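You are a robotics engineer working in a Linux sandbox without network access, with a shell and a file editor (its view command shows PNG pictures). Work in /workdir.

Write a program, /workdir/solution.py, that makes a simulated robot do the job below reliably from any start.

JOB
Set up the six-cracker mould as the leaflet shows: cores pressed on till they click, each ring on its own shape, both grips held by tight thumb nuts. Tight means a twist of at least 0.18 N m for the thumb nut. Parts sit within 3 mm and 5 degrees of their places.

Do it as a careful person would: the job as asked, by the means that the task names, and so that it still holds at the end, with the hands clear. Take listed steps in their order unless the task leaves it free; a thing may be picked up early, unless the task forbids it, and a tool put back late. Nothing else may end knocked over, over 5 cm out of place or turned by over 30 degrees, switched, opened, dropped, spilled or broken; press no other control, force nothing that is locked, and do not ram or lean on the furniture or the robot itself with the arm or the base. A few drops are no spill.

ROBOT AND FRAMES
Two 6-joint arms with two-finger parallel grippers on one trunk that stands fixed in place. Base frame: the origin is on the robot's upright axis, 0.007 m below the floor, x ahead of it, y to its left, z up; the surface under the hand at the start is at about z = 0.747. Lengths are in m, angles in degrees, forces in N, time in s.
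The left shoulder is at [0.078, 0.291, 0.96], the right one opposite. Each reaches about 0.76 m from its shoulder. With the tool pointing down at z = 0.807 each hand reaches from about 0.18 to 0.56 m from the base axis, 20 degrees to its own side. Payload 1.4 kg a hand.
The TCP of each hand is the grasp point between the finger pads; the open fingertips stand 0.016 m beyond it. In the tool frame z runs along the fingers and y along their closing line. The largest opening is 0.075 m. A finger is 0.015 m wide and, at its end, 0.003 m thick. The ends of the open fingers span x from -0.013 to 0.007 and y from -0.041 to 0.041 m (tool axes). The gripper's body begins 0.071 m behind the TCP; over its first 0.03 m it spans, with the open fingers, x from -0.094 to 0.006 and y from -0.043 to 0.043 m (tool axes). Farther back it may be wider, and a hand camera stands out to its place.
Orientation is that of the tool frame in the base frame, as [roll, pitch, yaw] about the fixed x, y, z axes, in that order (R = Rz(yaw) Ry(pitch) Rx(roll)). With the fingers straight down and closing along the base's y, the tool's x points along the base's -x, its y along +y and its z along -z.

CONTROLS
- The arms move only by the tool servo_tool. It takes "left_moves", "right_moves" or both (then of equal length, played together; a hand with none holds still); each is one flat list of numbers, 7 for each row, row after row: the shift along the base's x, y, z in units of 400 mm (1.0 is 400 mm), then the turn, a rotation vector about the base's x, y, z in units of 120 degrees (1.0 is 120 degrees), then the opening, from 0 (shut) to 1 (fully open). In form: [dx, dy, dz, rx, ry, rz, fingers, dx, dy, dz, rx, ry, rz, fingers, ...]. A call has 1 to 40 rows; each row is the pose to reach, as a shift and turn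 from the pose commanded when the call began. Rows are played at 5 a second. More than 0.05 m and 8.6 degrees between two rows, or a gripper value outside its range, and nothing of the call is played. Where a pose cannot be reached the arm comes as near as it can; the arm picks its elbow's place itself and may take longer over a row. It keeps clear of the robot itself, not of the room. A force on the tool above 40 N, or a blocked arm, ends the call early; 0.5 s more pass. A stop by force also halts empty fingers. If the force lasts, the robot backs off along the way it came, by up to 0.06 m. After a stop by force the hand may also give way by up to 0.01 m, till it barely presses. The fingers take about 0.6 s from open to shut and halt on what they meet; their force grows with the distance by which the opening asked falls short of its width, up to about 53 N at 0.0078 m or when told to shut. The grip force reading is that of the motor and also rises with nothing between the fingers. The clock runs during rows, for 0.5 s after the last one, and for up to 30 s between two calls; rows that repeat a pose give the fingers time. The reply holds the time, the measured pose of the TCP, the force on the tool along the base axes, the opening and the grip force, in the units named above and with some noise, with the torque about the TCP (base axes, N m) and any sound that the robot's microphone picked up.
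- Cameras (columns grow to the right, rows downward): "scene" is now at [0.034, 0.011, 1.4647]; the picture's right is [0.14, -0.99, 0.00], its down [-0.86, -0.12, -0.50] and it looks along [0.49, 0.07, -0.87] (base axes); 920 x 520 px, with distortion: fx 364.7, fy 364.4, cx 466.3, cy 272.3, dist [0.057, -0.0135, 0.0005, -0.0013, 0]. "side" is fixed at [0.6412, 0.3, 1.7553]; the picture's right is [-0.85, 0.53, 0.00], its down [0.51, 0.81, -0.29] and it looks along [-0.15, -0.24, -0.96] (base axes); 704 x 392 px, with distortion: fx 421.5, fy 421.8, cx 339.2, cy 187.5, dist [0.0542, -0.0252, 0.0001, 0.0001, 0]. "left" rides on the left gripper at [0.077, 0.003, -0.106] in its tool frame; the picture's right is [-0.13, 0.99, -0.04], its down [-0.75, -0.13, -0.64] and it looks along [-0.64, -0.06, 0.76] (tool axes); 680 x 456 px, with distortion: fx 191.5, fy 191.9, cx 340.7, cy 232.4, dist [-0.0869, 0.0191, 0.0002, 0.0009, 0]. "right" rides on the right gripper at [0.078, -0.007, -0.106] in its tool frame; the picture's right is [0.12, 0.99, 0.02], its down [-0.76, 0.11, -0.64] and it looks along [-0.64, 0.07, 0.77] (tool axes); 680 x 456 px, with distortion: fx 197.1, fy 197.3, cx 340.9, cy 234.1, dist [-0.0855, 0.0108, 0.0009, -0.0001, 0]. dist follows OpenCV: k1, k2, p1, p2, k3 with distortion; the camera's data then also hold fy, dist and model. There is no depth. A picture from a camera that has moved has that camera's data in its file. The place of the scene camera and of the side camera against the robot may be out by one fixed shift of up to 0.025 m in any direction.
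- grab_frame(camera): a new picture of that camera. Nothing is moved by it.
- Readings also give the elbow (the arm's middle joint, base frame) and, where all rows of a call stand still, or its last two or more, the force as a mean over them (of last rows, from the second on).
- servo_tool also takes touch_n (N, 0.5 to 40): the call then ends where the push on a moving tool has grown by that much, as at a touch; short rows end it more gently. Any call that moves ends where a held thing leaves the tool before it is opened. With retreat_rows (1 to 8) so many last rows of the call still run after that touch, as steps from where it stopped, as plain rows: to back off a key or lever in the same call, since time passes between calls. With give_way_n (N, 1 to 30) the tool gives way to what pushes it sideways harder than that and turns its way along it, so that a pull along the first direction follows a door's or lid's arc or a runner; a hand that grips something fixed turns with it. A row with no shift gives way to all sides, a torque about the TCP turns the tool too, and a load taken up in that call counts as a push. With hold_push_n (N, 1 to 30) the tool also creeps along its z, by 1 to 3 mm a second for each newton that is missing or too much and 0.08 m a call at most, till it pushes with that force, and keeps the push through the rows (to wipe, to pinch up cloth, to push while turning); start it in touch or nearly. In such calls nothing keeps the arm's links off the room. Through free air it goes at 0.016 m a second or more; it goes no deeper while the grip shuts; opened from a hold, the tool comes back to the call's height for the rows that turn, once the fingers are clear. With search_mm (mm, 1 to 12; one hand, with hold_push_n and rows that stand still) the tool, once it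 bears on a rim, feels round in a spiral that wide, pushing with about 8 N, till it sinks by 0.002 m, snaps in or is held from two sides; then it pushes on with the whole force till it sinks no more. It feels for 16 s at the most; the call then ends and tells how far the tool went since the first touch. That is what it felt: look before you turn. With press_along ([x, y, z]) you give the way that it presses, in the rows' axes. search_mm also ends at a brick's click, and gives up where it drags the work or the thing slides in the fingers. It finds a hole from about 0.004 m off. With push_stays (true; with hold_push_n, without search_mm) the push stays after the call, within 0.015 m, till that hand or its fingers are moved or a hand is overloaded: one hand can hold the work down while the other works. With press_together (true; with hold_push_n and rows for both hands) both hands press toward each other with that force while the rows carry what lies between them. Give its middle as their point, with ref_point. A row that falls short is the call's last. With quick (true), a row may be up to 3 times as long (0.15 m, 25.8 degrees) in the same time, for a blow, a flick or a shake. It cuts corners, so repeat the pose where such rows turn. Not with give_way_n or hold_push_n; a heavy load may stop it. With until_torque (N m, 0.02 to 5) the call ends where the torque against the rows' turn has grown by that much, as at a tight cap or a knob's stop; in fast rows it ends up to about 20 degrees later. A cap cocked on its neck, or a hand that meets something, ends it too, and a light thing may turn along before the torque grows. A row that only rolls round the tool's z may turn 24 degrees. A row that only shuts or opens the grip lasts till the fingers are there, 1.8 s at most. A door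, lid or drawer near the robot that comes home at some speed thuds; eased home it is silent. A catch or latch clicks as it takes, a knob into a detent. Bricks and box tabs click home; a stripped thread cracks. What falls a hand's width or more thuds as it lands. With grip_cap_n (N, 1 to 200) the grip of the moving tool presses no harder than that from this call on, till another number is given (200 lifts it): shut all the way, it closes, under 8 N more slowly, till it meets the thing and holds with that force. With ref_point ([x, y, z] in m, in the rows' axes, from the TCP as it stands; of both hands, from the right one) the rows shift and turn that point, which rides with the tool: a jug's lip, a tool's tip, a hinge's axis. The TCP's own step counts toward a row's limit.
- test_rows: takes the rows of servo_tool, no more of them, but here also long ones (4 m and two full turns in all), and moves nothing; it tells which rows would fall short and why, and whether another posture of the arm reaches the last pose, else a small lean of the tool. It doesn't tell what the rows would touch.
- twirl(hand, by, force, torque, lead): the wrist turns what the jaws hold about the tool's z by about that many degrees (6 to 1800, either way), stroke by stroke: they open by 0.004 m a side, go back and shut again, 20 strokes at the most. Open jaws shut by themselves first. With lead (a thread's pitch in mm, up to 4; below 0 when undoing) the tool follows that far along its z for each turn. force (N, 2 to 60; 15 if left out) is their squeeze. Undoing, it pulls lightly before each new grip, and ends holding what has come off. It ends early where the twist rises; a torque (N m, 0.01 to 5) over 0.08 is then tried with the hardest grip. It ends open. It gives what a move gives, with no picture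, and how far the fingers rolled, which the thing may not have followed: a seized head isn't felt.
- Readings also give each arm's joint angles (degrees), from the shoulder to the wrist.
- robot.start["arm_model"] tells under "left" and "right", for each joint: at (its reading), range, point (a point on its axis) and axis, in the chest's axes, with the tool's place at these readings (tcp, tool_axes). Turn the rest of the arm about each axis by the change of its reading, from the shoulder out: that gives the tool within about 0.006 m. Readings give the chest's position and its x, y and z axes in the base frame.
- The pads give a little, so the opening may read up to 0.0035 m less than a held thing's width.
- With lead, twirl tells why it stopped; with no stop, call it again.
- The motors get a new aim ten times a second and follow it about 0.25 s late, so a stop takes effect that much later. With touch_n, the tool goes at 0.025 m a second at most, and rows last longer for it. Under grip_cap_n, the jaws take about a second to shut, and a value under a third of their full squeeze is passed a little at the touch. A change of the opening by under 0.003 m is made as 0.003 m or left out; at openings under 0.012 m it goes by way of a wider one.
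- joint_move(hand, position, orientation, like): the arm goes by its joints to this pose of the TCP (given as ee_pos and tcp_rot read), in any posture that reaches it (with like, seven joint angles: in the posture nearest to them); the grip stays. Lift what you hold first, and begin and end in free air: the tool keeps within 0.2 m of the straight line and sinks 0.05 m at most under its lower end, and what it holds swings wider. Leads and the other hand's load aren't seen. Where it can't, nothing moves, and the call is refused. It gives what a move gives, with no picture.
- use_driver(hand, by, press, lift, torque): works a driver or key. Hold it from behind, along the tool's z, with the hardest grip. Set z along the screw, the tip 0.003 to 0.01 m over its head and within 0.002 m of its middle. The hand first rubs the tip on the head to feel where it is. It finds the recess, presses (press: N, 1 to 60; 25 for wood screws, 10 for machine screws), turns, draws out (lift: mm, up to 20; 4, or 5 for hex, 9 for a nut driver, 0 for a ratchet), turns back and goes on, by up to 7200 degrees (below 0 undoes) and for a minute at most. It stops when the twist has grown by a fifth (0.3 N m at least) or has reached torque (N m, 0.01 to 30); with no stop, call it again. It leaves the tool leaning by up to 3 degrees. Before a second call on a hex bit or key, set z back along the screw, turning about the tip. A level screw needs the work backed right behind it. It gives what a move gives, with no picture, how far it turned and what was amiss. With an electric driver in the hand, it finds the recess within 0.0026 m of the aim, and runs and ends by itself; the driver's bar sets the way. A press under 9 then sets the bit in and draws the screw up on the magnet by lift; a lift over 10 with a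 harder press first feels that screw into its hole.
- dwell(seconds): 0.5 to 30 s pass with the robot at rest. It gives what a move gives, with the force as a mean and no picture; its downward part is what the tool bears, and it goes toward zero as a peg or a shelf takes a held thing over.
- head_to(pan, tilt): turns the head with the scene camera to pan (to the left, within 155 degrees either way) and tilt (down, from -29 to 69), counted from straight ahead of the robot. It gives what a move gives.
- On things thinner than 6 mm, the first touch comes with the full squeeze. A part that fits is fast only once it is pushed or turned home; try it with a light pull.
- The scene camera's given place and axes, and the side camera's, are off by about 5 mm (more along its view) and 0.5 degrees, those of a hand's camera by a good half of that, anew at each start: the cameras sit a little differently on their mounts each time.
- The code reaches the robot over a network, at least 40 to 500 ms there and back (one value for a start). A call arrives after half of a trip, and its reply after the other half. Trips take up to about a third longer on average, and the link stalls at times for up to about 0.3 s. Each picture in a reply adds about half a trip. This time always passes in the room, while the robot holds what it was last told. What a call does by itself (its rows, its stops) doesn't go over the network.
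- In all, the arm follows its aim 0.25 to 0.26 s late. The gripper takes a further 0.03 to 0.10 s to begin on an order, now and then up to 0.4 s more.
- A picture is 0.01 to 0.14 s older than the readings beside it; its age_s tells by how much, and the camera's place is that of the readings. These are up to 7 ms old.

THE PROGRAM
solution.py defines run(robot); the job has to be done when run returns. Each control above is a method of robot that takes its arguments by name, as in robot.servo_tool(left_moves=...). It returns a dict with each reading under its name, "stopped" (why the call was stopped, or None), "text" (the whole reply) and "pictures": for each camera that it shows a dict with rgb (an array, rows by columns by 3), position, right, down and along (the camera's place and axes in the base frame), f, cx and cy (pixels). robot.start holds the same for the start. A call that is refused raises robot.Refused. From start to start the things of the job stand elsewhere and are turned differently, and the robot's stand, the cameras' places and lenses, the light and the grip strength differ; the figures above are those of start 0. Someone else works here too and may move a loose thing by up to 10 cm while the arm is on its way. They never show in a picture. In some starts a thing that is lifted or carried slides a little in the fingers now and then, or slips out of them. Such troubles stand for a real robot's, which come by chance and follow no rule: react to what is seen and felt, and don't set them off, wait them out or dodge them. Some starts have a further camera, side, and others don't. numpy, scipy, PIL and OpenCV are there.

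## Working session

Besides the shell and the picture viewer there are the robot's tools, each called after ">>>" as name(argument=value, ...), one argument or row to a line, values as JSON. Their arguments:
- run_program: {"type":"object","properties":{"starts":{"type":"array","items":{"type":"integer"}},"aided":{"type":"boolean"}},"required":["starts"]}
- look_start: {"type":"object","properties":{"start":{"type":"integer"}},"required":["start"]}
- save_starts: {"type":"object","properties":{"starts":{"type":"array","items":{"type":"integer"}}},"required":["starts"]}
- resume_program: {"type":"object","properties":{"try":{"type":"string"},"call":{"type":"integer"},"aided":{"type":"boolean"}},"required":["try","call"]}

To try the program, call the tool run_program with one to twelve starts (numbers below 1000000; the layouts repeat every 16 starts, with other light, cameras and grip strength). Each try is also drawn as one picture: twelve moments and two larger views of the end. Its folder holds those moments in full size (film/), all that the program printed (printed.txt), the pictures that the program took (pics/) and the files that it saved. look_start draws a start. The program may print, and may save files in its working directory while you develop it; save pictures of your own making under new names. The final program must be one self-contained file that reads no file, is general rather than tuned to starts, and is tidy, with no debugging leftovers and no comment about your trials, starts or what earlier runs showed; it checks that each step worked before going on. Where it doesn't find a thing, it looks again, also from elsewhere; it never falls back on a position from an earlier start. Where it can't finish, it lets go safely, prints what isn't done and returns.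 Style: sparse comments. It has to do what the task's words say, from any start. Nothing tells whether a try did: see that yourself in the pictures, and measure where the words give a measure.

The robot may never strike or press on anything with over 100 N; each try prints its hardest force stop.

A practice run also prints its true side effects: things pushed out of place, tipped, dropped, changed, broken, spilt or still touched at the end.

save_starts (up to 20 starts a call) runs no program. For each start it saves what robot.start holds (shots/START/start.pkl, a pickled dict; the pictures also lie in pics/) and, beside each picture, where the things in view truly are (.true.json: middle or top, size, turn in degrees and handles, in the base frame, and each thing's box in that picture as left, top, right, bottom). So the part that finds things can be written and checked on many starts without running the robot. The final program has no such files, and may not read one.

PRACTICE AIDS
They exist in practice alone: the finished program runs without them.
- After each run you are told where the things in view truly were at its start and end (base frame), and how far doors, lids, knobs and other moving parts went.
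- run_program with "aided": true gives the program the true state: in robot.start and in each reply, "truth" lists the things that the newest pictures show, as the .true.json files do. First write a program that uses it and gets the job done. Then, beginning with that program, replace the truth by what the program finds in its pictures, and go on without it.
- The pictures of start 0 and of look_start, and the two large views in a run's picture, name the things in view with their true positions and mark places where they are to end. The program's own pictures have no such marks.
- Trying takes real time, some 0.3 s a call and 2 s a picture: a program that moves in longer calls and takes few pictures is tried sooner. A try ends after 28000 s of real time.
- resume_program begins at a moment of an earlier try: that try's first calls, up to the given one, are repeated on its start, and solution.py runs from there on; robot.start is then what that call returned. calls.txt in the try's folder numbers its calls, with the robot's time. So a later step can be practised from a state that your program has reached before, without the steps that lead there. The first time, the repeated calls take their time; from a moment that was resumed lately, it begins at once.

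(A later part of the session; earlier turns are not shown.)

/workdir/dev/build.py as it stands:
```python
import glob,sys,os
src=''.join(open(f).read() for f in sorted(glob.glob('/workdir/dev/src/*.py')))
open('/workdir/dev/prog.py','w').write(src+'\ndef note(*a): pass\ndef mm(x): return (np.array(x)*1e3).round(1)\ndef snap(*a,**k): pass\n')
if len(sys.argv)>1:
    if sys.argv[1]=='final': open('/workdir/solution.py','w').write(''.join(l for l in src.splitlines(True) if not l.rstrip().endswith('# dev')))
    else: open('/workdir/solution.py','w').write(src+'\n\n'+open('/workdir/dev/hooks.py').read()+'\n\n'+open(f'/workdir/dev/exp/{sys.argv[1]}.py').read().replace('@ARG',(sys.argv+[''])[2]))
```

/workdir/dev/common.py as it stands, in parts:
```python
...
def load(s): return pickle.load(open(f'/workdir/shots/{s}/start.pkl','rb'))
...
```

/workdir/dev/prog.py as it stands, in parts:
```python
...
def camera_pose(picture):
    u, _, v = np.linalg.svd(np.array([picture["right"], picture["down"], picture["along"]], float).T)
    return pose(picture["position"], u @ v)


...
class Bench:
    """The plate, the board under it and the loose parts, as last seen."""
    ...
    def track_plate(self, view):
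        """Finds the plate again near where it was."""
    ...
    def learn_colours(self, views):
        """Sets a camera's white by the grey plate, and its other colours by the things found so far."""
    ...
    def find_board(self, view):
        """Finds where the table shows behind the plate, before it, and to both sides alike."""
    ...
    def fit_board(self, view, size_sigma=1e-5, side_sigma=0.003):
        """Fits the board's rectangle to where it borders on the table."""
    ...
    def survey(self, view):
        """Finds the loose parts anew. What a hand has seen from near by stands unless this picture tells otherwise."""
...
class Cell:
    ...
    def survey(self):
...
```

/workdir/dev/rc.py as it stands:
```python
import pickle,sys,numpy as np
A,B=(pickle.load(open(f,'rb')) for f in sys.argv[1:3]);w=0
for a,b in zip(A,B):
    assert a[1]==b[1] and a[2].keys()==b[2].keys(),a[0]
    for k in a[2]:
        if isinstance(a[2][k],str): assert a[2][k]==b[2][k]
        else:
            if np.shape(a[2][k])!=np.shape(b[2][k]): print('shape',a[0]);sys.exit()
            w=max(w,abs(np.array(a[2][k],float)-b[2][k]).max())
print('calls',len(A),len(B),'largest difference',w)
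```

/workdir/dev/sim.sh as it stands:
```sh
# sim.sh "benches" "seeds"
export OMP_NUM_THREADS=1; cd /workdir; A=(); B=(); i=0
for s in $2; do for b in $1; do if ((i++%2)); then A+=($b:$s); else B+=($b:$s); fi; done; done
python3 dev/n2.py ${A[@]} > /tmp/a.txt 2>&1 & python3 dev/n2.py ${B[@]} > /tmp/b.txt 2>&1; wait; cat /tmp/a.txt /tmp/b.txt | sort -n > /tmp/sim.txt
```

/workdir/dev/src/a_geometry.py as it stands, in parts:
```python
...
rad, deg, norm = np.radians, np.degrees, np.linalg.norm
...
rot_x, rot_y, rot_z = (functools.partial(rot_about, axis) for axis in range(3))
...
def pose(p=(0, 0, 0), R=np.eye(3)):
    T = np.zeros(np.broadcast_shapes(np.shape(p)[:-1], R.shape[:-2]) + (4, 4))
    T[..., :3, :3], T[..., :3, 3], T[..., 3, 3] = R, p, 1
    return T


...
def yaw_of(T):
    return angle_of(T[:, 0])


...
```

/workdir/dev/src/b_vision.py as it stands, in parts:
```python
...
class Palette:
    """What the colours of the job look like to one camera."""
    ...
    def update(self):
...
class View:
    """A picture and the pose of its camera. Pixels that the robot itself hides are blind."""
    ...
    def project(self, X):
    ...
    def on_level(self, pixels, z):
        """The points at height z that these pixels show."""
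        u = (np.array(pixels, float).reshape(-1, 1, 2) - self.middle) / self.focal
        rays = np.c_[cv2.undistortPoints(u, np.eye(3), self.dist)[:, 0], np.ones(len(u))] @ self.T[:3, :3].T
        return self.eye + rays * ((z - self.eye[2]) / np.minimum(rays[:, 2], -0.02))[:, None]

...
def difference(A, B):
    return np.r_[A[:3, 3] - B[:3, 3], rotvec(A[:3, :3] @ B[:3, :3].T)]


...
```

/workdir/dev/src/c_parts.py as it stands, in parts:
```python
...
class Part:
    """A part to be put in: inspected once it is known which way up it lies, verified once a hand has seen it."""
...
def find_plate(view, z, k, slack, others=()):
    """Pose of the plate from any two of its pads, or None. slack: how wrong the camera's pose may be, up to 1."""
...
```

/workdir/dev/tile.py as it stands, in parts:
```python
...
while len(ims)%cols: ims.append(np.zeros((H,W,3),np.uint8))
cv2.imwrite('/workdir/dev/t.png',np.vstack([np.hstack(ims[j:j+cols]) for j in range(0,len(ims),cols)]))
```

```bash
cd /workdir && bash dev/sim.sh "164 165 134 167 168 137 106 171 173 174 143 112 177 178 179" "1"; diff <(sed 's/ [0-9]*s / /' /tmp/sim.txt) <(sed 's/ [0-9]*s / /' dev/sim_base.txt) && echo sim same; export OMP_NUM_THREADS=1; for s in 130 141; do (timeout 140 python3 dev/rp.py dev/final_v12.py runs/042_start$s /tmp/ra.pkl & timeout 140 python3 dev/rp.py solution.py runs/042_start$s /tmp/rb.pkl; wait); python3 dev/rc.py /tmp/ra.pkl /tmp/rb.pkl; done; python3 dev/build.py final; grep -n "# dev\|note(\|snap(\|audit(\|open(" solution.py; grep -n "#" solution.py | grep -v -- "-----"; cp -r dev/src dev/src_v13; md5sum solution.py
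```

```text
sim same
calls 878 878 largest difference 0
calls 878 878 largest difference 0
233:# Each colour is a stretch in (red against green, yellow against blue), as logarithms.
276:        # White in the shade takes on much of the colour round it.
457:    # The edge is placed by the part of the inner colour that shading of the outer one cannot produce.
523:FIRM_TWIST = 0.28  # beyond the joints' friction: well over the 0.18 N m asked for
980:# An arm's errors, six each: joint offsets, the camera's mount, backlash, bending and the arm's footing.
1060:FAINT, CLEAR = 0.3, 0.56  # merits of a fit
1272:        for fit in fits if close and part.kind == "core" else []:  # in the shade it is nearly as brown as the board
1308:            if kind == "nut":  # its top may gleam white
1679:# Reach, bearing off the plate, height, azimuth, lean and roll of the views in which a hand gets to know its errors.
1685:WORK_HEIGHT = 0.775  # rough height of the pads, until the cameras have measured it
2207:FAILURES = (Trouble, ValueError, IndexError, ZeroDivisionError, cv2.error)  # an empty picture ends in these
9fc2474612a664a2b7fd97b4af5fabb4  solution.pyTraceback (most recent call last):
  File "/workdir/dev/rp.py", line 31, in <module>
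    robot.start['pictures']=pickle.load(open('/workdir/shots/%s/start.pkl'%d.split('start')[-1],'rb'))['pictures']
                                        ~~~~^^^^^^^^^^^^^^^^^^^^^^^^^^^^^^^^^^^^^^^^^^^^^^^^^^^^^^^^^
FileNotFoundError: [Errno 2] No such file or directory: '/workdir/shots/130/start.pkl'
Traceback (most recent call last):
  File "/workdir/dev/rp.py", line 31, in <module>
    robot.start['pictures']=pickle.load(open('/workdir/shots/%s/start.pkl'%d.split('start')[-1],'rb'))['pictures']
                                        ~~~~^^^^^^^^^^^^^^^^^^^^^^^^^^^^^^^^^^^^^^^^^^^^^^^^^^^^^^^^^
FileNotFoundError: [Errno 2] No such file or directory: '/workdir/shots/130/start.pkl'
Traceback (most recent call last):
  File "/workdir/dev/rp.py", line 31, in <module>
    robot.start['pictures']=pickle.load(open('/workdir/shots/%s/start.pkl'%d.split('start')[-1],'rb'))['pictures']
                                        ~~~~^^^^^^^^^^^^^^^^^^^^^^^^^^^^^^^^^^^^^^^^^^^^^^^^^^^^^^^^^
FileNotFoundError: [Errno 2] No such file or directory: '/workdir/shots/141/start.pkl'
Traceback (most recent call last):
  File "/workdir/dev/rp.py", line 31, in <module>
    robot.start['pictures']=pickle.load(open('/workdir/shots/%s/start.pkl'%d.split('start')[-1],'rb'))['pictures']
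                                        ~~~~^^^^^^^^^^^^^^^^^^^^^^^^^^^^^^^^^^^^^^^^^^^^^^^^^^^^^^^^^
FileNotFoundError: [Errno 2] No such file or directory: '/workdir/shots/141/start.pkl'
```

>>> run_program(
  starts=[144,145,146,147,148,149,150,151,152,153,154,155],
  aided=false,
)

```text
start 144: the program ran to its end; ended at 1463 s after 777 calls; force stops 0; side effects: none; picture: runs/044_start144/film.png
truly, at the start (base frame, m): round ring middle [0.702, 0.274, 0.761], turned -53.0 degrees; six-sided ring middle [0.529, 0.263, 0.765], turned -44.0 degrees; square ring middle [0.452, 0.314, 0.765], turned -28.0 degrees; round ring middle [0.447, -0.223, 0.765], turned -37.0 degrees; six-sided ring middle [0.354, -0.178, 0.765], turned 37.0 degrees; square ring middle [0.57, -0.22, 0.765], turned -106.0 degrees; wooden grip middle [0.429, 0.158, 0.765], turned 63.0 degrees; wooden grip middle [0.37, -0.025, 0.765], turned 86.0 degrees; mould core middle [0.393, 0.211, 0.764], turned 46.0 degrees; mould core middle [0.292, 0.14, 0.755], turned -129.0 degrees; mould core middle [0.332, 0.107, 0.768], turned 144.0 degrees; mould core middle [0.322, 0.064, 0.764], turned 60.0 degrees; mould core middle [0.316, -0.01, 0.764], turned 74.0 degrees; mould core middle [0.319, -0.083, 0.764], turned -97.0 degrees; thumb nut middle [0.322, 0.266, 0.754], turned -180.0 degrees; thumb nut middle [0.277, -0.143, 0.763], turned 152.0 degrees
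truly, at the end (base frame, m): round ring middle [0.511, 0.11, 0.781], turned -101.0 degrees; six-sided ring middle [0.571, 0.021, 0.781], turned -42.0 degrees; square ring middle [0.587, 0.094, 0.781], turned -12.0 degrees; round ring middle [0.556, -0.052, 0.781], turned -17.0 degrees; six-sided ring middle [0.496, 0.036, 0.781], turned 78.0 degrees; square ring middle [0.482, -0.037, 0.781], turned -11.0 degrees; wooden grip middle [0.562, 0.166, 0.781], turned -12.0 degrees; wooden grip middle [0.505, -0.109, 0.781], turned -12.0 degrees; mould core middle [0.512, 0.11, 0.79], turned -173.0 degrees; mould core middle [0.587, 0.094, 0.79], turned 125.0 degrees; mould core middle [0.497, 0.037, 0.79], turned 161.0 degrees; mould core middle [0.557, -0.052, 0.79], turned -115.0 degrees; mould core middle [0.481, -0.037, 0.79], turned -126.0 degrees; mould core middle [0.572, 0.021, 0.79], turned 147.0 degrees; thumb nut middle [0.563, 0.166, 0.797], turned 18.0 degrees; thumb nut middle [0.506, -0.109, 0.797], turned -26.0 degrees
The mould is set up.

start 145: the program ran to its end; ended at 1552 s after 920 calls; force stops 0; side effects: none; picture: runs/044_start145/film.png
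truly, at the start (base frame, m): round ring middle [0.526, 0.242, 0.753], turned 144.0 degrees; six-sided ring middle [0.602, 0.247, 0.753], turned 103.0 degrees; square ring middle [0.754, -0.163, 0.753], turned -113.0 degrees; round ring middle [0.638, -0.179, 0.753], turned 85.0 degrees; six-sided ring middle [0.547, -0.166, 0.753], turned 167.0 degrees; square ring middle [0.727, 0.33, 0.753], turned -179.0 degrees; wooden grip middle [0.519, 0.129, 0.753], turned 96.0 degrees; wooden grip middle [0.513, -0.037, 0.753], turned -83.0 degrees; mould core middle [0.395, 0.223, 0.752], turned 2.0 degrees; mould core middle [0.412, 0.114, 0.752], turned -27.0 degrees; mould core middle [0.433, 0.028, 0.756], turned -123.0 degrees; mould core middle [0.436, -0.013, 0.752], turned 5.0 degrees; mould core middle [0.45, -0.063, 0.752], turned 12.0 degrees; mould core middle [0.479, -0.143, 0.752], turned -82.0 degrees; thumb nut middle [0.427, 0.263, 0.75], turned -147.0 degrees; thumb nut middle [0.519, -0.226, 0.75], turned -138.0 degrees
truly, at the end (base frame, m): round ring middle [0.606, 0.118, 0.768], turned 156.0 degrees; six-sided ring middle [0.691, 0.051, 0.768], turned 156.0 degrees; square ring middle [0.622, -0.033, 0.768], turned -84.0 degrees; round ring middle [0.7, -0.024, 0.768], turned 103.0 degrees; six-sided ring middle [0.614, 0.043, 0.768], turned -144.0 degrees; square ring middle [0.683, 0.126, 0.768], turned -174.0 degrees; wooden grip middle [0.637, 0.188, 0.768], turned -174.0 degrees; wooden grip middle [0.667, -0.094, 0.768], turned -174.0 degrees; mould core middle [0.699, -0.024, 0.778], turned -179.0 degrees; mould core middle [0.691, 0.051, 0.778], turned -165.0 degrees; mould core middle [0.622, -0.032, 0.778], turned -138.0 degrees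; mould core middle [0.614, 0.043, 0.778], turned 158.0 degrees; mould core middle [0.606, 0.118, 0.778], turned -168.0 degrees; mould core middle [0.683, 0.126, 0.778], turned 133.0 degrees; thumb nut middle [0.638, 0.187, 0.785], turned 130.0 degrees; thumb nut middle [0.667, -0.094, 0.785], turned 156.0 degrees
Trying again: there is no room to take a core
Trying again: a core is not where it was seen
The mould is set up.

start 146: the program ran to its end; ended at 1481 s after 806 calls; force stops 0; side effects: none; picture: runs/044_start146/film.png
truly, at the start (base frame, m): round ring middle [0.391, 0.653, 0.756], turned 146.0 degrees; six-sided ring middle [0.308, 0.602, 0.756], turned 85.0 degrees; square ring middle [0.206, 0.571, 0.756], turned 160.0 degrees; round ring middle [0.611, 0.198, 0.756], turned -159.0 degrees; six-sided ring middle [0.503, 0.168, 0.756], turned -169.0 degrees; square ring middle [0.69, 0.289, 0.756], turned -59.0 degrees; wooden grip middle [0.324, 0.396, 0.756], turned 127.0 degrees; wooden grip middle [0.412, 0.259, 0.756], turned 133.0 degrees; mould core middle [0.204, 0.385, 0.755], turned -61.0 degrees; mould core middle [0.247, 0.347, 0.755], turned 6.0 degrees; mould core middle [0.306, 0.316, 0.755], turned 67.0 degrees; mould core middle [0.312, 0.291, 0.759], turned -175.0 degrees; mould core middle [0.338, 0.25, 0.755], turned 17.0 degrees; mould core middle [0.369, 0.208, 0.755], turned 121.0 degrees; thumb nut middle [0.167, 0.471, 0.753], turned 28.0 degrees; thumb nut middle [0.463, 0.092, 0.753], turned -82.0 degrees
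truly, at the end (base frame, m): round ring middle [0.394, 0.47, 0.773], turned 116.0 degrees; six-sided ring middle [0.444, 0.405, 0.773], turned 68.0 degrees; square ring middle [0.461, 0.521, 0.773], turned -142.0 degrees; round ring middle [0.561, 0.392, 0.773], turned -138.0 degrees; six-sided ring middle [0.511, 0.457, 0.773], turned -112.0 degrees; square ring middle [0.494, 0.34, 0.773], turned -52.0 degrees; wooden grip middle [0.383, 0.552, 0.773], turned -142.0 degrees; wooden grip middle [0.571, 0.31, 0.773], turned -142.0 degrees; mould core middle [0.445, 0.405, 0.783], turned -108.0 degrees; mould core middle [0.394, 0.47, 0.783], turned -118.0 degrees; mould core middle [0.461, 0.522, 0.783], turned -64.0 degrees; mould core middle [0.511, 0.457, 0.783], turned -51.0 degrees; mould core middle [0.495, 0.34, 0.783], turned -113.0 degrees; mould core middle [0.562, 0.392, 0.783], turned -94.0 degrees; thumb nut middle [0.384, 0.552, 0.791], turned 2.0 degrees; thumb nut middle [0.572, 0.309, 0.791], turned -6.0 degrees
Trying again: a nut is not where it was seen
The mould is set up.

start 147: the program ran to its end; ended at 1672 s after 837 calls; force stops 0; side effects: none; picture: runs/044_start147/film.png
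truly, at the start (base frame, m): round ring middle [0.686, -0.18, 0.761], turned -130.0 degrees; six-sided ring middle [0.602, 0.283, 0.761], turned -54.0 degrees; square ring middle [0.511, 0.298, 0.761], turned 112.0 degrees; round ring middle [0.451, 0.26, 0.761], turned 2.0 degrees; six-sided ring middle [0.504, -0.207, 0.761], turned 128.0 degrees; square ring middle [0.574, -0.175, 0.761], turned -72.0 degrees; wooden grip middle [0.434, 0.117, 0.761], turned 76.0 degrees; wooden grip middle [0.469, -0.027, 0.761], turned 94.0 degrees; mould core middle [0.367, 0.211, 0.76], turned -32.0 degrees; mould core middle [0.319, 0.152, 0.751], turned 113.0 degrees; mould core middle [0.365, 0.047, 0.764], turned -99.0 degrees; mould core middle [0.378, 0.014, 0.764], turned -105.0 degrees; mould core middle [0.383, -0.1, 0.76], turned -16.0 degrees; mould core middle [0.407, -0.144, 0.76], turned 12.0 degrees; thumb nut middle [0.389, 0.255, 0.759], turned 92.0 degrees; thumb nut middle [0.43, -0.16, 0.759], turned -57.0 degrees
truly, at the end (base frame, m): round ring middle [0.625, -0.012, 0.776], turned -115.0 degrees; six-sided ring middle [0.616, 0.06, 0.776], turned -83.0 degrees; square ring middle [0.606, 0.132, 0.776], turned 98.0 degrees; round ring middle [0.533, 0.122, 0.776], turned -15.0 degrees; six-sided ring middle [0.542, 0.05, 0.776], turned 157.0 degrees; square ring middle [0.552, -0.021, 0.776], turned -82.0 degrees; wooden grip middle [0.596, -0.079, 0.776], turned 8.0 degrees; wooden grip middle [0.562, 0.189, 0.776], turned -173.0 degrees; mould core middle [0.543, 0.05, 0.785], turned 160.0 degrees; mould core middle [0.616, 0.06, 0.785], turned -132.0 degrees; mould core middle [0.607, 0.131, 0.785], turned -75.0 degrees; mould core middle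 [0.533, 0.122, 0.785], turned -89.0 degrees; mould core middle [0.552, -0.021, 0.785], turned 86.0 degrees; mould core middle [0.625, -0.012, 0.785], turned 74.0 degrees; thumb nut middle [0.562, 0.189, 0.792], turned -160.0 degrees; thumb nut middle [0.597, -0.079, 0.792], turned 43.0 degrees
The mould is set up.

start 148: the program ran to its end; ended at 1365 s after 809 calls; force stops 0; side effects: none; picture: runs/044_start148/film.png
truly, at the start (base frame, m): round ring middle [0.467, 0.3, 0.767], turned -84.0 degrees; six-sided ring middle [0.548, 0.281, 0.767], turned -96.0 degrees; square ring middle [0.615, 0.247, 0.767], turned 77.0 degrees; round ring middle [0.439, -0.221, 0.764], turned -111.0 degrees; six-sided ring middle [0.381, -0.138, 0.767], turned -138.0 degrees; square ring middle [0.589, -0.201, 0.765], turned -151.0 degrees; wooden grip middle [0.405, 0.166, 0.767], turned 43.0 degrees; wooden grip middle [0.387, -0.026, 0.767], turned -105.0 degrees; mould core middle [0.347, 0.277, 0.765], turned -12.0 degrees; mould core middle [0.29, 0.192, 0.756], turned 122.0 degrees; mould core middle [0.347, 0.109, 0.765], turned 48.0 degrees; mould core middle [0.341, 0.061, 0.765], turned 150.0 degrees; mould core middle [0.331, 0.036, 0.77], turned -178.0 degrees; mould core middle [0.323, -0.055, 0.765], turned 61.0 degrees; thumb nut middle [0.39, 0.327, 0.764], turned -62.0 degrees; thumb nut middle [0.283, -0.089, 0.764], turned -142.0 degrees
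truly, at the end (base frame, m): round ring middle [0.51, 0.137, 0.782], turned -111.0 degrees; six-sided ring middle [0.571, 0.046, 0.782], turned -101.0 degrees; square ring middle [0.587, 0.122, 0.782], turned 79.0 degrees; round ring middle [0.556, -0.03, 0.782], turned -42.0 degrees; six-sided ring middle [0.494, 0.062, 0.782], turned -102.0 degrees; square ring middle [0.479, -0.014, 0.782], turned -100.0 degrees; wooden grip middle [0.561, 0.195, 0.782], turned -11.0 degrees; wooden grip middle [0.504, -0.088, 0.782], turned 168.0 degrees; mould core middle [0.51, 0.137, 0.792], turned 56.0 degrees; mould core middle [0.494, 0.061, 0.792], turned -157.0 degrees; mould core middle [0.587, 0.121, 0.792], turned 89.0 degrees; mould core middle [0.572, 0.046, 0.792], turned -167.0 degrees; mould core middle [0.557, -0.03, 0.792], turned 138.0 degrees; mould core middle [0.479, -0.014, 0.792], turned 118.0 degrees; thumb nut middle [0.562, 0.195, 0.8], turned -85.0 degrees; thumb nut middle [0.505, -0.088, 0.8], turned 167.0 degrees
The mould is set up.

start 149: the program ran to its end; ended at 1670 s after 890 calls; force stops 0; side effects: none; picture: runs/044_start149/film.png
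truly, at the start (base frame, m): round ring middle [0.749, 0.285, 0.761], turned 88.0 degrees; six-sided ring middle [0.627, 0.28, 0.761], turned 144.0 degrees; square ring middle [0.534, 0.274, 0.761], turned 117.0 degrees; round ring middle [0.654, -0.209, 0.761], turned 178.0 degrees; six-sided ring middle [0.559, -0.214, 0.761], turned 175.0 degrees; square ring middle [0.758, -0.208, 0.761], turned 137.0 degrees; wooden grip middle [0.537, 0.156, 0.761], turned -121.0 degrees; wooden grip middle [0.537, -0.034, 0.761], turned 89.0 degrees; mould core middle [0.461, 0.25, 0.76], turned 13.0 degrees; mould core middle [0.447, 0.185, 0.76], turned -25.0 degrees; mould core middle [0.452, 0.1, 0.764], turned 116.0 degrees; mould core middle [0.447, 0.033, 0.764], turned -163.0 degrees; mould core middle [0.458, -0.01, 0.76], turned -20.0 degrees; mould core middle [0.478, -0.064, 0.76], turned -78.0 degrees; thumb nut middle [0.435, 0.29, 0.759], turned 170.0 degrees; thumb nut middle [0.493, -0.108, 0.759], turned -33.0 degrees
truly, at the end (base frame, m): round ring middle [0.623, 0.135, 0.778], turned 68.0 degrees; six-sided ring middle [0.705, 0.059, 0.778], turned 152.0 degrees; square ring middle [0.703, 0.136, 0.778], turned 91.0 degrees; round ring middle [0.707, -0.02, 0.778], turned -167.0 degrees; six-sided ring middle [0.625, 0.057, 0.778], turned -89.0 degrees; square ring middle [0.626, -0.022, 0.778], turned 92.0 degrees; wooden grip middle [0.661, 0.203, 0.777], turned -179.0 degrees; wooden grip middle [0.668, -0.09, 0.777], turned 1.0 degrees; mould core middle [0.705, 0.058, 0.788], turned 176.0 degrees; mould core middle [0.626, -0.022, 0.788], turned 136.0 degrees; mould core middle [0.623, 0.135, 0.788], turned 143.0 degrees; mould core middle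 [0.625, 0.057, 0.788], turned -148.0 degrees; mould core middle [0.703, 0.137, 0.788], turned 143.0 degrees; mould core middle [0.707, -0.02, 0.788], turned -106.0 degrees; thumb nut middle [0.662, 0.204, 0.795], turned 46.0 degrees; thumb nut middle [0.668, -0.089, 0.795], turned -156.0 degrees
Trying again: a nut is not where it was seen
The mould is set up.

start 150: the program ran to its end; ended at 1660 s after 804 calls; force stops 0; side effects: none; picture: runs/044_start150/film.png
truly, at the start (base frame, m): round ring middle [0.696, 0.31, 0.76], turned -23.0 degrees; six-sided ring middle [0.636, -0.218, 0.76], turned -76.0 degrees; square ring middle [0.463, 0.271, 0.76], turned -60.0 degrees; round ring middle [0.583, 0.294, 0.76], turned -171.0 degrees; six-sided ring middle [0.513, -0.242, 0.76], turned -154.0 degrees; square ring middle [0.721, -0.154, 0.76], turned -98.0 degrees; wooden grip middle [0.488, 0.125, 0.76], turned -113.0 degrees; wooden grip middle [0.502, -0.054, 0.76], turned 114.0 degrees; mould core middle [0.381, 0.198, 0.759], turned 108.0 degrees; mould core middle [0.385, 0.132, 0.759], turned 9.0 degrees; mould core middle [0.413, 0.08, 0.763], turned -142.0 degrees; mould core middle [0.428, -0.01, 0.763], turned 91.0 degrees; mould core middle [0.447, -0.06, 0.763], turned -136.0 degrees; mould core middle [0.446, -0.114, 0.763], turned 116.0 degrees; thumb nut middle [0.378, 0.283, 0.758], turned 103.0 degrees; thumb nut middle [0.442, -0.204, 0.758], turned 163.0 degrees
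truly, at the end (base frame, m): round ring middle [0.644, -0.026, 0.776], turned -72.0 degrees; six-sided ring middle [0.637, 0.049, 0.776], turned -85.0 degrees; square ring middle [0.63, 0.124, 0.776], turned -84.0 degrees; round ring middle [0.553, 0.116, 0.776], turned 147.0 degrees; six-sided ring middle [0.56, 0.041, 0.776], turned -84.0 degrees; square ring middle [0.567, -0.034, 0.776], turned -84.0 degrees; wooden grip middle [0.612, -0.096, 0.775], turned -174.0 degrees; wooden grip middle [0.585, 0.186, 0.775], turned -175.0 degrees; mould core middle [0.644, -0.026, 0.785], turned -149.0 degrees; mould core middle [0.553, 0.116, 0.785], turned -149.0 degrees; mould core middle [0.56, 0.041, 0.785], turned -135.0 degrees; mould core middle [0.637, 0.049, 0.785], turned 102.0 degrees; mould core middle [0.63, 0.124, 0.785], turned -121.0 degrees; mould core middle [0.568, -0.034, 0.785], turned 127.0 degrees; thumb nut middle [0.585, 0.185, 0.792], turned 35.0 degrees; thumb nut middle [0.612, -0.095, 0.792], turned 120.0 degrees
The mould is set up.

start 151: the program ran to its end; ended at 1641 s after 812 calls; force stops 0; side effects: none; picture: runs/044_start151/film.png
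truly, at the start (base frame, m): round ring middle [0.685, 0.311, 0.755], turned -26.0 degrees; six-sided ring middle [0.583, 0.3, 0.755], turned 72.0 degrees; square ring middle [0.588, -0.198, 0.755], turned -132.0 degrees; round ring middle [0.451, 0.269, 0.755], turned -106.0 degrees; six-sided ring middle [0.492, -0.261, 0.755], turned -145.0 degrees; square ring middle [0.746, -0.21, 0.755], turned 14.0 degrees; wooden grip middle [0.459, 0.098, 0.755], turned 102.0 degrees; wooden grip middle [0.489, -0.046, 0.755], turned 79.0 degrees; mould core middle [0.366, 0.205, 0.754], turned -39.0 degrees; mould core middle [0.425, 0.112, 0.754], turned 34.0 degrees; mould core middle [0.404, 0.038, 0.758], turned -7.0 degrees; mould core middle [0.424, -0.02, 0.758], turned 28.0 degrees; mould core middle [0.421, -0.077, 0.758], turned -166.0 degrees; mould core middle [0.421, -0.11, 0.758], turned -89.0 degrees; thumb nut middle [0.37, 0.286, 0.752], turned 60.0 degrees; thumb nut middle [0.436, -0.198, 0.752], turned 114.0 degrees
truly, at the end (base frame, m): round ring middle [0.653, -0.038, 0.771], turned -61.0 degrees; six-sided ring middle [0.645, 0.04, 0.771], turned 96.0 degrees; square ring middle [0.573, -0.046, 0.771], turned -174.0 degrees; round ring middle [0.557, 0.111, 0.771], turned -110.0 degrees; six-sided ring middle [0.565, 0.032, 0.771], turned -24.0 degrees; square ring middle [0.637, 0.12, 0.771], turned 96.0 degrees; wooden grip middle [0.59, 0.184, 0.771], turned -174.0 degrees; wooden grip middle [0.62, -0.111, 0.771], turned 5.0 degrees; mould core middle [0.645, 0.041, 0.781], turned 158.0 degrees; mould core middle [0.653, -0.038, 0.781], turned -163.0 degrees; mould core middle [0.638, 0.119, 0.781], turned 16.0 degrees; mould core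 middle [0.557, 0.111, 0.781], turned 59.0 degrees; mould core middle [0.565, 0.033, 0.781], turned -140.0 degrees; mould core middle [0.573, -0.046, 0.781], turned -117.0 degrees; thumb nut middle [0.591, 0.184, 0.788], turned 142.0 degrees; thumb nut middle [0.62, -0.11, 0.788], turned 160.0 degrees
The mould is set up.

start 152: the program ran to its end; ended at 2042 s after 980 calls; force stops 0; side effects: none; picture: runs/044_start152/film.png
truly, at the start (base frame, m): round ring middle [0.728, 0.065, 0.763], turned -46.0 degrees; six-sided ring middle [0.63, -0.36, 0.763], turned -85.0 degrees; square ring middle [0.581, 0.121, 0.763], turned 152.0 degrees; round ring middle [0.508, -0.363, 0.763], turned 65.0 degrees; six-sided ring middle [0.653, 0.072, 0.763], turned 95.0 degrees; square ring middle [0.694, -0.394, 0.763], turned 58.0 degrees; wooden grip middle [0.515, -0.062, 0.763], turned 98.0 degrees; wooden grip middle [0.514, -0.244, 0.763], turned 91.0 degrees; mould core middle [0.421, -0.003, 0.753], turned -99.0 degrees; mould core middle [0.405, -0.082, 0.753], turned 113.0 degrees; mould core middle [0.435, -0.131, 0.762], turned 28.0 degrees; mould core middle [0.478, -0.139, 0.766], turned 131.0 degrees; mould core middle [0.481, -0.26, 0.762], turned 22.0 degrees; mould core middle [0.45, -0.307, 0.762], turned 28.0 degrees; thumb nut middle [0.427, 0.056, 0.754], turned -147.0 degrees; thumb nut middle [0.44, -0.378, 0.761], turned -8.0 degrees
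truly, at the end (base frame, m): round ring middle [0.605, -0.072, 0.779], turned -80.0 degrees; six-sided ring middle [0.598, -0.147, 0.779], turned -95.0 degrees; square ring middle [0.683, -0.079, 0.778], turned 85.0 degrees; round ring middle [0.669, -0.229, 0.778], turned 70.0 degrees; six-sided ring middle [0.675, -0.154, 0.778], turned 25.0 degrees; square ring middle [0.591, -0.223, 0.779], turned 85.0 degrees; wooden grip middle [0.65, -0.009, 0.778], turned 175.0 degrees; wooden grip middle [0.624, -0.292, 0.778], turned -5.0 degrees; mould core middle [0.683, -0.079, 0.788], turned 125.0 degrees; mould core middle [0.606, -0.072, 0.788], turned -170.0 degrees; mould core middle [0.592, -0.222, 0.788], turned -137.0 degrees; mould core middle [0.599, -0.147, 0.788], turned 134.0 degrees; mould core middle [0.676, -0.154, 0.788], turned 90.0 degrees; mould core middle [0.669, -0.23, 0.788], turned -157.0 degrees; thumb nut middle [0.651, -0.01, 0.795], turned 139.0 degrees; thumb nut middle [0.624, -0.292, 0.795], turned 90.0 degrees
Trying again: there is no room to take a nut
Trying again: there is no room to take a nut
Trying again: there is no room to take a nut
Trying again: there is no room to take a nut
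The mould is set up.

start 153: the program ran to its end; ended at 1620 s after 876 calls; force stops 0; side effects: none; picture: runs/044_start153/film.png
truly, at the start (base frame, m): round ring middle [0.679, 0.222, 0.752], turned -143.0 degrees; six-sided ring middle [0.606, 0.209, 0.752], turned -127.0 degrees; square ring middle [0.487, 0.237, 0.752], turned 57.0 degrees; round ring middle [0.557, -0.271, 0.752], turned 48.0 degrees; six-sided ring middle [0.483, -0.234, 0.752], turned -98.0 degrees; square ring middle [0.677, -0.283, 0.752], turned 77.0 degrees; wooden grip middle [0.466, 0.083, 0.752], turned 97.0 degrees; wooden grip middle [0.465, -0.09, 0.752], turned 72.0 degrees; mould core middle [0.416, 0.155, 0.751], turned -12.0 degrees; mould core middle [0.369, 0.125, 0.751], turned 96.0 degrees; mould core middle [0.387, 0.025, 0.751], turned -17.0 degrees; mould core middle [0.389, -0.017, 0.755], turned 151.0 degrees; mould core middle [0.385, -0.093, 0.755], turned 63.0 degrees; mould core middle [0.391, -0.135, 0.751], turned -53.0 degrees; thumb nut middle [0.432, 0.254, 0.749], turned -15.0 degrees; thumb nut middle [0.397, -0.178, 0.749], turned -105.0 degrees
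truly, at the end (base frame, m): round ring middle [0.571, 0.066, 0.769], turned -176.0 degrees; six-sided ring middle [0.652, -0.02, 0.769], turned -152.0 degrees; square ring middle [0.655, 0.063, 0.769], turned 88.0 degrees; round ring middle [0.648, -0.103, 0.769], turned 72.0 degrees; six-sided ring middle [0.567, -0.016, 0.769], turned -33.0 degrees; square ring middle [0.563, -0.1, 0.769], turned 87.0 degrees; wooden grip middle [0.616, 0.136, 0.769], turned 177.0 degrees; wooden grip middle [0.602, -0.173, 0.769], turned -2.0 degrees; mould core middle [0.656, 0.062, 0.779], turned -64.0 degrees; mould core middle [0.564, -0.099, 0.779], turned 134.0 degrees; mould core middle [0.567, -0.016, 0.779], turned 117.0 degrees; mould core middle [0.571, 0.066, 0.779], turned 174.0 degrees; mould core middle [0.648, -0.103, 0.779], turned 27.0 degrees; mould core middle [0.652, -0.02, 0.779], turned -114.0 degrees; thumb nut middle [0.617, 0.136, 0.787], turned 47.0 degrees; thumb nut middle [0.603, -0.173, 0.787], turned -36.0 degrees
The mould is set up.

start 154: the program ran to its end; ended at 1733 s after 861 calls; force stops 0; side effects: none; picture: runs/044_start154/film.png
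truly, at the start (base frame, m): round ring middle [0.771, 0.159, 0.762], turned -91.0 degrees; six-sided ring middle [0.624, 0.132, 0.762], turned 30.0 degrees; square ring middle [0.555, 0.154, 0.762], turned -88.0 degrees; round ring middle [0.601, -0.365, 0.762], turned -42.0 degrees; six-sided ring middle [0.48, -0.336, 0.762], turned 117.0 degrees; square ring middle [0.708, -0.341, 0.762], turned 100.0 degrees; wooden grip middle [0.51, 0.021, 0.762], turned -124.0 degrees; wooden grip middle [0.502, -0.17, 0.762], turned -129.0 degrees; mould core middle [0.437, 0.067, 0.761], turned 62.0 degrees; mould core middle [0.455, -0.003, 0.761], turned -17.0 degrees; mould core middle [0.435, -0.054, 0.761], turned -40.0 degrees; mould core middle [0.449, -0.097, 0.765], turned 160.0 degrees; mould core middle [0.458, -0.123, 0.761], turned -14.0 degrees; mould core middle [0.433, -0.182, 0.761], turned 26.0 degrees; thumb nut middle [0.435, 0.22, 0.76], turned 18.0 degrees; thumb nut middle [0.413, -0.242, 0.76], turned -17.0 degrees
truly, at the end (base frame, m): round ring middle [0.602, -0.01, 0.778], turned -116.0 degrees; six-sided ring middle [0.67, -0.094, 0.778], turned -37.0 degrees; square ring middle [0.679, -0.02, 0.778], turned -97.0 degrees; round ring middle [0.661, -0.169, 0.778], turned 8.0 degrees; six-sided ring middle [0.594, -0.085, 0.778], turned -157.0 degrees; square ring middle [0.584, -0.16, 0.778], turned 83.0 degrees; wooden grip middle [0.649, 0.049, 0.778], turned -7.0 degrees; wooden grip middle [0.614, -0.23, 0.778], turned 173.0 degrees; mould core middle [0.661, -0.169, 0.787], turned 172.0 degrees; mould core middle [0.68, -0.02, 0.787], turned -154.0 degrees; mould core middle [0.594, -0.085, 0.787], turned -171.0 degrees; mould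 core middle [0.603, -0.01, 0.787], turned -159.0 degrees; mould core middle [0.67, -0.094, 0.787], turned 53.0 degrees; mould core middle [0.585, -0.16, 0.787], turned 128.0 degrees; thumb nut middle [0.649, 0.05, 0.794], turned -13.0 degrees; thumb nut middle [0.615, -0.23, 0.794], turned -95.0 degrees
The mould is set up.

start 155: the program ran to its end; ended at 1397 s after 813 calls; force stops 0; side effects: none; picture: runs/044_start155/film.png
truly, at the start (base frame, m): round ring middle [0.67, 0.436, 0.758], turned 39.0 degrees; six-sided ring middle [0.553, 0.4, 0.761], turned 18.0 degrees; square ring middle [0.56, -0.07, 0.761], turned -64.0 degrees; round ring middle [0.462, 0.37, 0.761], turned 54.0 degrees; six-sided ring middle [0.656, -0.127, 0.761], turned 76.0 degrees; square ring middle [0.713, -0.043, 0.761], turned -109.0 degrees; wooden grip middle [0.485, 0.209, 0.761], turned 114.0 degrees; wooden grip middle [0.501, 0.045, 0.761], turned 107.0 degrees; mould core middle [0.412, 0.297, 0.76], turned -37.0 degrees; mould core middle [0.401, 0.176, 0.764], turned 92.0 degrees; mould core middle [0.42, 0.139, 0.764], turned -136.0 degrees; mould core middle [0.44, 0.082, 0.764], turned -105.0 degrees; mould core middle [0.459, 0.043, 0.76], turned -57.0 degrees; mould core middle [0.447, -0.014, 0.764], turned 179.0 degrees; thumb nut middle [0.375, 0.332, 0.759], turned 171.0 degrees; thumb nut middle [0.476, -0.131, 0.759], turned -161.0 degrees
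truly, at the end (base frame, m): round ring middle [0.655, 0.08, 0.777], turned -8.0 degrees; six-sided ring middle [0.563, 0.134, 0.777], turned -16.0 degrees; square ring middle [0.581, 0.061, 0.777], turned -76.0 degrees; round ring middle [0.545, 0.206, 0.777], turned 24.0 degrees; six-sided ring middle [0.638, 0.152, 0.777], turned 103.0 degrees; square ring middle [0.62, 0.224, 0.777], turned 14.0 degrees; wooden grip middle [0.567, 0.279, 0.777], turned -166.0 degrees; wooden grip middle [0.634, 0.007, 0.777], turned 14.0 degrees; mould core middle [0.546, 0.206, 0.786], turned -3.0 degrees; mould core middle [0.62, 0.224, 0.786], turned 118.0 degrees; mould core middle [0.564, 0.133, 0.786], turned -130.0 degrees; mould core middle [0.581, 0.061, 0.786], turned -103.0 degrees; mould core middle [0.656, 0.079, 0.786], turned -171.0 degrees; mould core middle [0.638, 0.152, 0.786], turned -143.0 degrees; thumb nut middle [0.568, 0.278, 0.793], turned 175.0 degrees; thumb nut middle [0.634, 0.007, 0.793], turned -155.0 degrees
The mould is set up.
```

```bash
cd /workdir && md5sum solution.py && cp solution.py dev/final_v13.py; ls runs/044_start150 runs/044_start150/film; ls runs/044_start150/pics | tail -8; tail -32 runs/044_start150/calls.txt | cut -c1-170
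```

```text
9fc2474612a664a2b7fd97b4af5fabb4  solution.py
runs/044_start150:
calls.txt
film
film.png
pics
printed.txt
solution.py

runs/044_start150/film:
00_0s.png
01_74s.png
02_149s.png
03_267s.png
04_446s.png
05_559s.png
06_700s.png
07_863s.png
08_1192s.png
09_1357s.png
10_1591s.png
11_1660s.png
838_scene.json
838_scene.png
840_left.json
840_left.png
844_right.json
844_right.png
857_scene.json
857_scene.png
773 1600.7 s servo_tool
774 1601.9 s servo_tool
775 1603.5 s servo_tool
776 1607.5 s servo_tool
777 1609.0 s servo_tool
778 1610.3 s servo_tool
779 1611.5 s servo_tool
780 1612.6 s servo_tool
781 1614.3 s servo_tool
782 1616.0 s servo_tool
783 1616.3 s grab_frame
784 1620.4 s servo_tool
785 1620.8 s grab_frame
786 1624.5 s servo_tool
787 1624.8 s grab_frame
788 1627.0 s servo_tool
789 1628.6 s servo_tool
790 1632.3 s servo_tool
791 1632.5 s grab_frame
792 1634.7 s servo_tool
793 1636.2 s servo_tool
794 1641.7 s servo_tool
795 1643.9 s servo_tool
796 1645.0 s servo_tool
797 1646.7 s servo_tool
798 1648.2 s servo_tool
799 1649.4 s servo_tool
800 1651.0 s servo_tool
801 1652.6 s servo_tool
802 1656.0 s servo_tool
803 1659.9 s servo_tool
804 1660.1 s grab_frame
```

View /workdir/runs/044_start150/film.png

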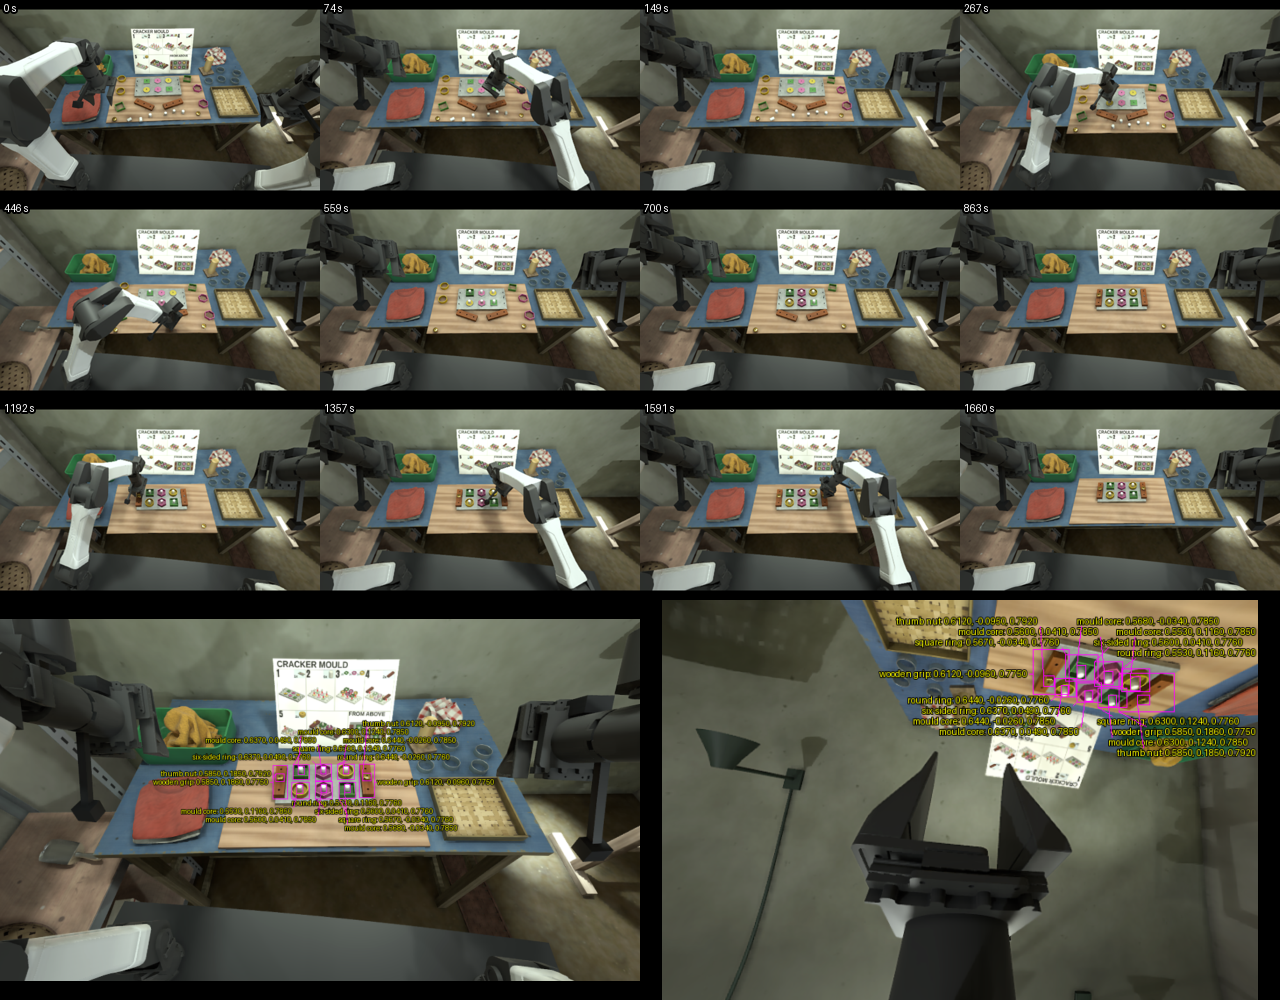

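```bash
cd /workdir && cat > dev/w1.py <<'EOF'
# plate and board shift between first and last overview of unaided runs
import sys,glob,json,runpy,numpy as np,cv2
G=runpy.run_path('/workdir/dev/final_v13.py');globals().update({k:v for k,v in G.items() if not k.startswith('__')})
def pic(f):
    p=json.load(open(f[:-4]+'.json'));p['rgb']=cv2.imread(f)[...,::-1];return p
tiles=[]
for d in sorted(glob.glob(f'/workdir/runs/{sys.argv[1]}_start*')):
    F=sorted(glob.glob(d+'/pics/*_scene.png'),key=lambda f:int(f.split('/')[-1].split('_')[0]))
    last=pic(F[-1]);out=[]
    for f in F:
        p=pic(f)
        if norm(np.array(p['along'])-last['along'])>0.01: continue
        v=View(p,camera_pose(p),Palette());fit=find_plate(v,0.775,1,0.15)
        if fit and fit.share>0.6: break
    c=v.on_level(v.project(fit.T[:3,3]),0.775)[0];k=norm(c-v.eye)/norm(fit.T[:3,3]-v.eye)
    B=Bench(pose(c,rot_z(yaw_of(fit.T))),k);B.learn_colours([v]);B.find_board(v);B.survey(v);B.learn_colours([v]);P0,B0=B.plate,B.board;B.parts=[]
    for s in B.seats:
        s.part=Part(s.kind,k,B.plate@s.place);s.part.seat=s;s.done=True;B.parts.append(s.part)
    w=View(last,camera_pose(last),v.palette);B.track_plate(w);B.track_plate(w);B.fit_board(w)
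    a,b=difference(B.plate,P0),difference(B.board,B0)
    print(d[-8:],f.split('/')[-1],'plate %.0f mm %.1f deg, board %.0f mm %.1f deg'%(1e3*norm(a[:2]),deg(a[5]),1e3*norm(b[:2]),deg(b[5])))
    u=w.project(B.plate[:3,3]).astype(int);t=cv2.resize(last['rgb'][u[1]-50:u[1]+50,u[0]-100:u[0]+100,::-1],None,fx=1.6,fy=1.6,interpolation=cv2.INTER_CUBIC);cv2.putText(t,d[-3:],(2,14),0,.5,(0,255,0));tiles.append(t)
tiles+=[0*tiles[0]]*(-len(tiles)%4)
cv2.imwrite('/workdir/dev/t.png',np.vstack([np.hstack(tiles[i:i+4]) for i in range(0,len(tiles),4)]))
EOF
python3 dev/w1.py 044; cat runs/044_start152/printed.txt; ls runs/044_start152/pics/*true* 2>/dev/null | wc -l
```

```text
start144 068_scene.png plate 1 mm 0.1 deg, board 0 mm -0.0 deg
start145 067_scene.png plate 23 mm -0.8 deg, board 12 mm -0.9 deg
start146 038_scene.png plate 1 mm -0.1 deg, board 0 mm -0.0 deg
start147 069_scene.png plate 20 mm -0.2 deg, board 8 mm -0.4 deg
start148 067_scene.png plate 0 mm -0.2 deg, board 0 mm -0.0 deg
start149 068_scene.png plate 27 mm 1.2 deg, board 15 mm 1.6 deg
start150 069_scene.png plate 44 mm 0.1 deg, board 13 mm 0.2 deg
start151 070_scene.png plate 21 mm -0.8 deg, board 15 mm -0.7 deg
start152 071_scene.png plate 28 mm -1.3 deg, board 12 mm -0.6 deg
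start153 068_scene.png plate 20 mm -0.1 deg, board 11 mm 0.0 deg
start154 072_scene.png plate 23 mm -1.0 deg, board 10 mm -1.1 deg
start155 068_scene.png plate 31 mm 0.3 deg, board 11 mm 0.4 deg
Trying again: there is no room to take a nut
Trying again: there is no room to take a nut
Trying again: there is no room to take a nut
Trying again: there is no room to take a nut
The mould is set up.
0
```

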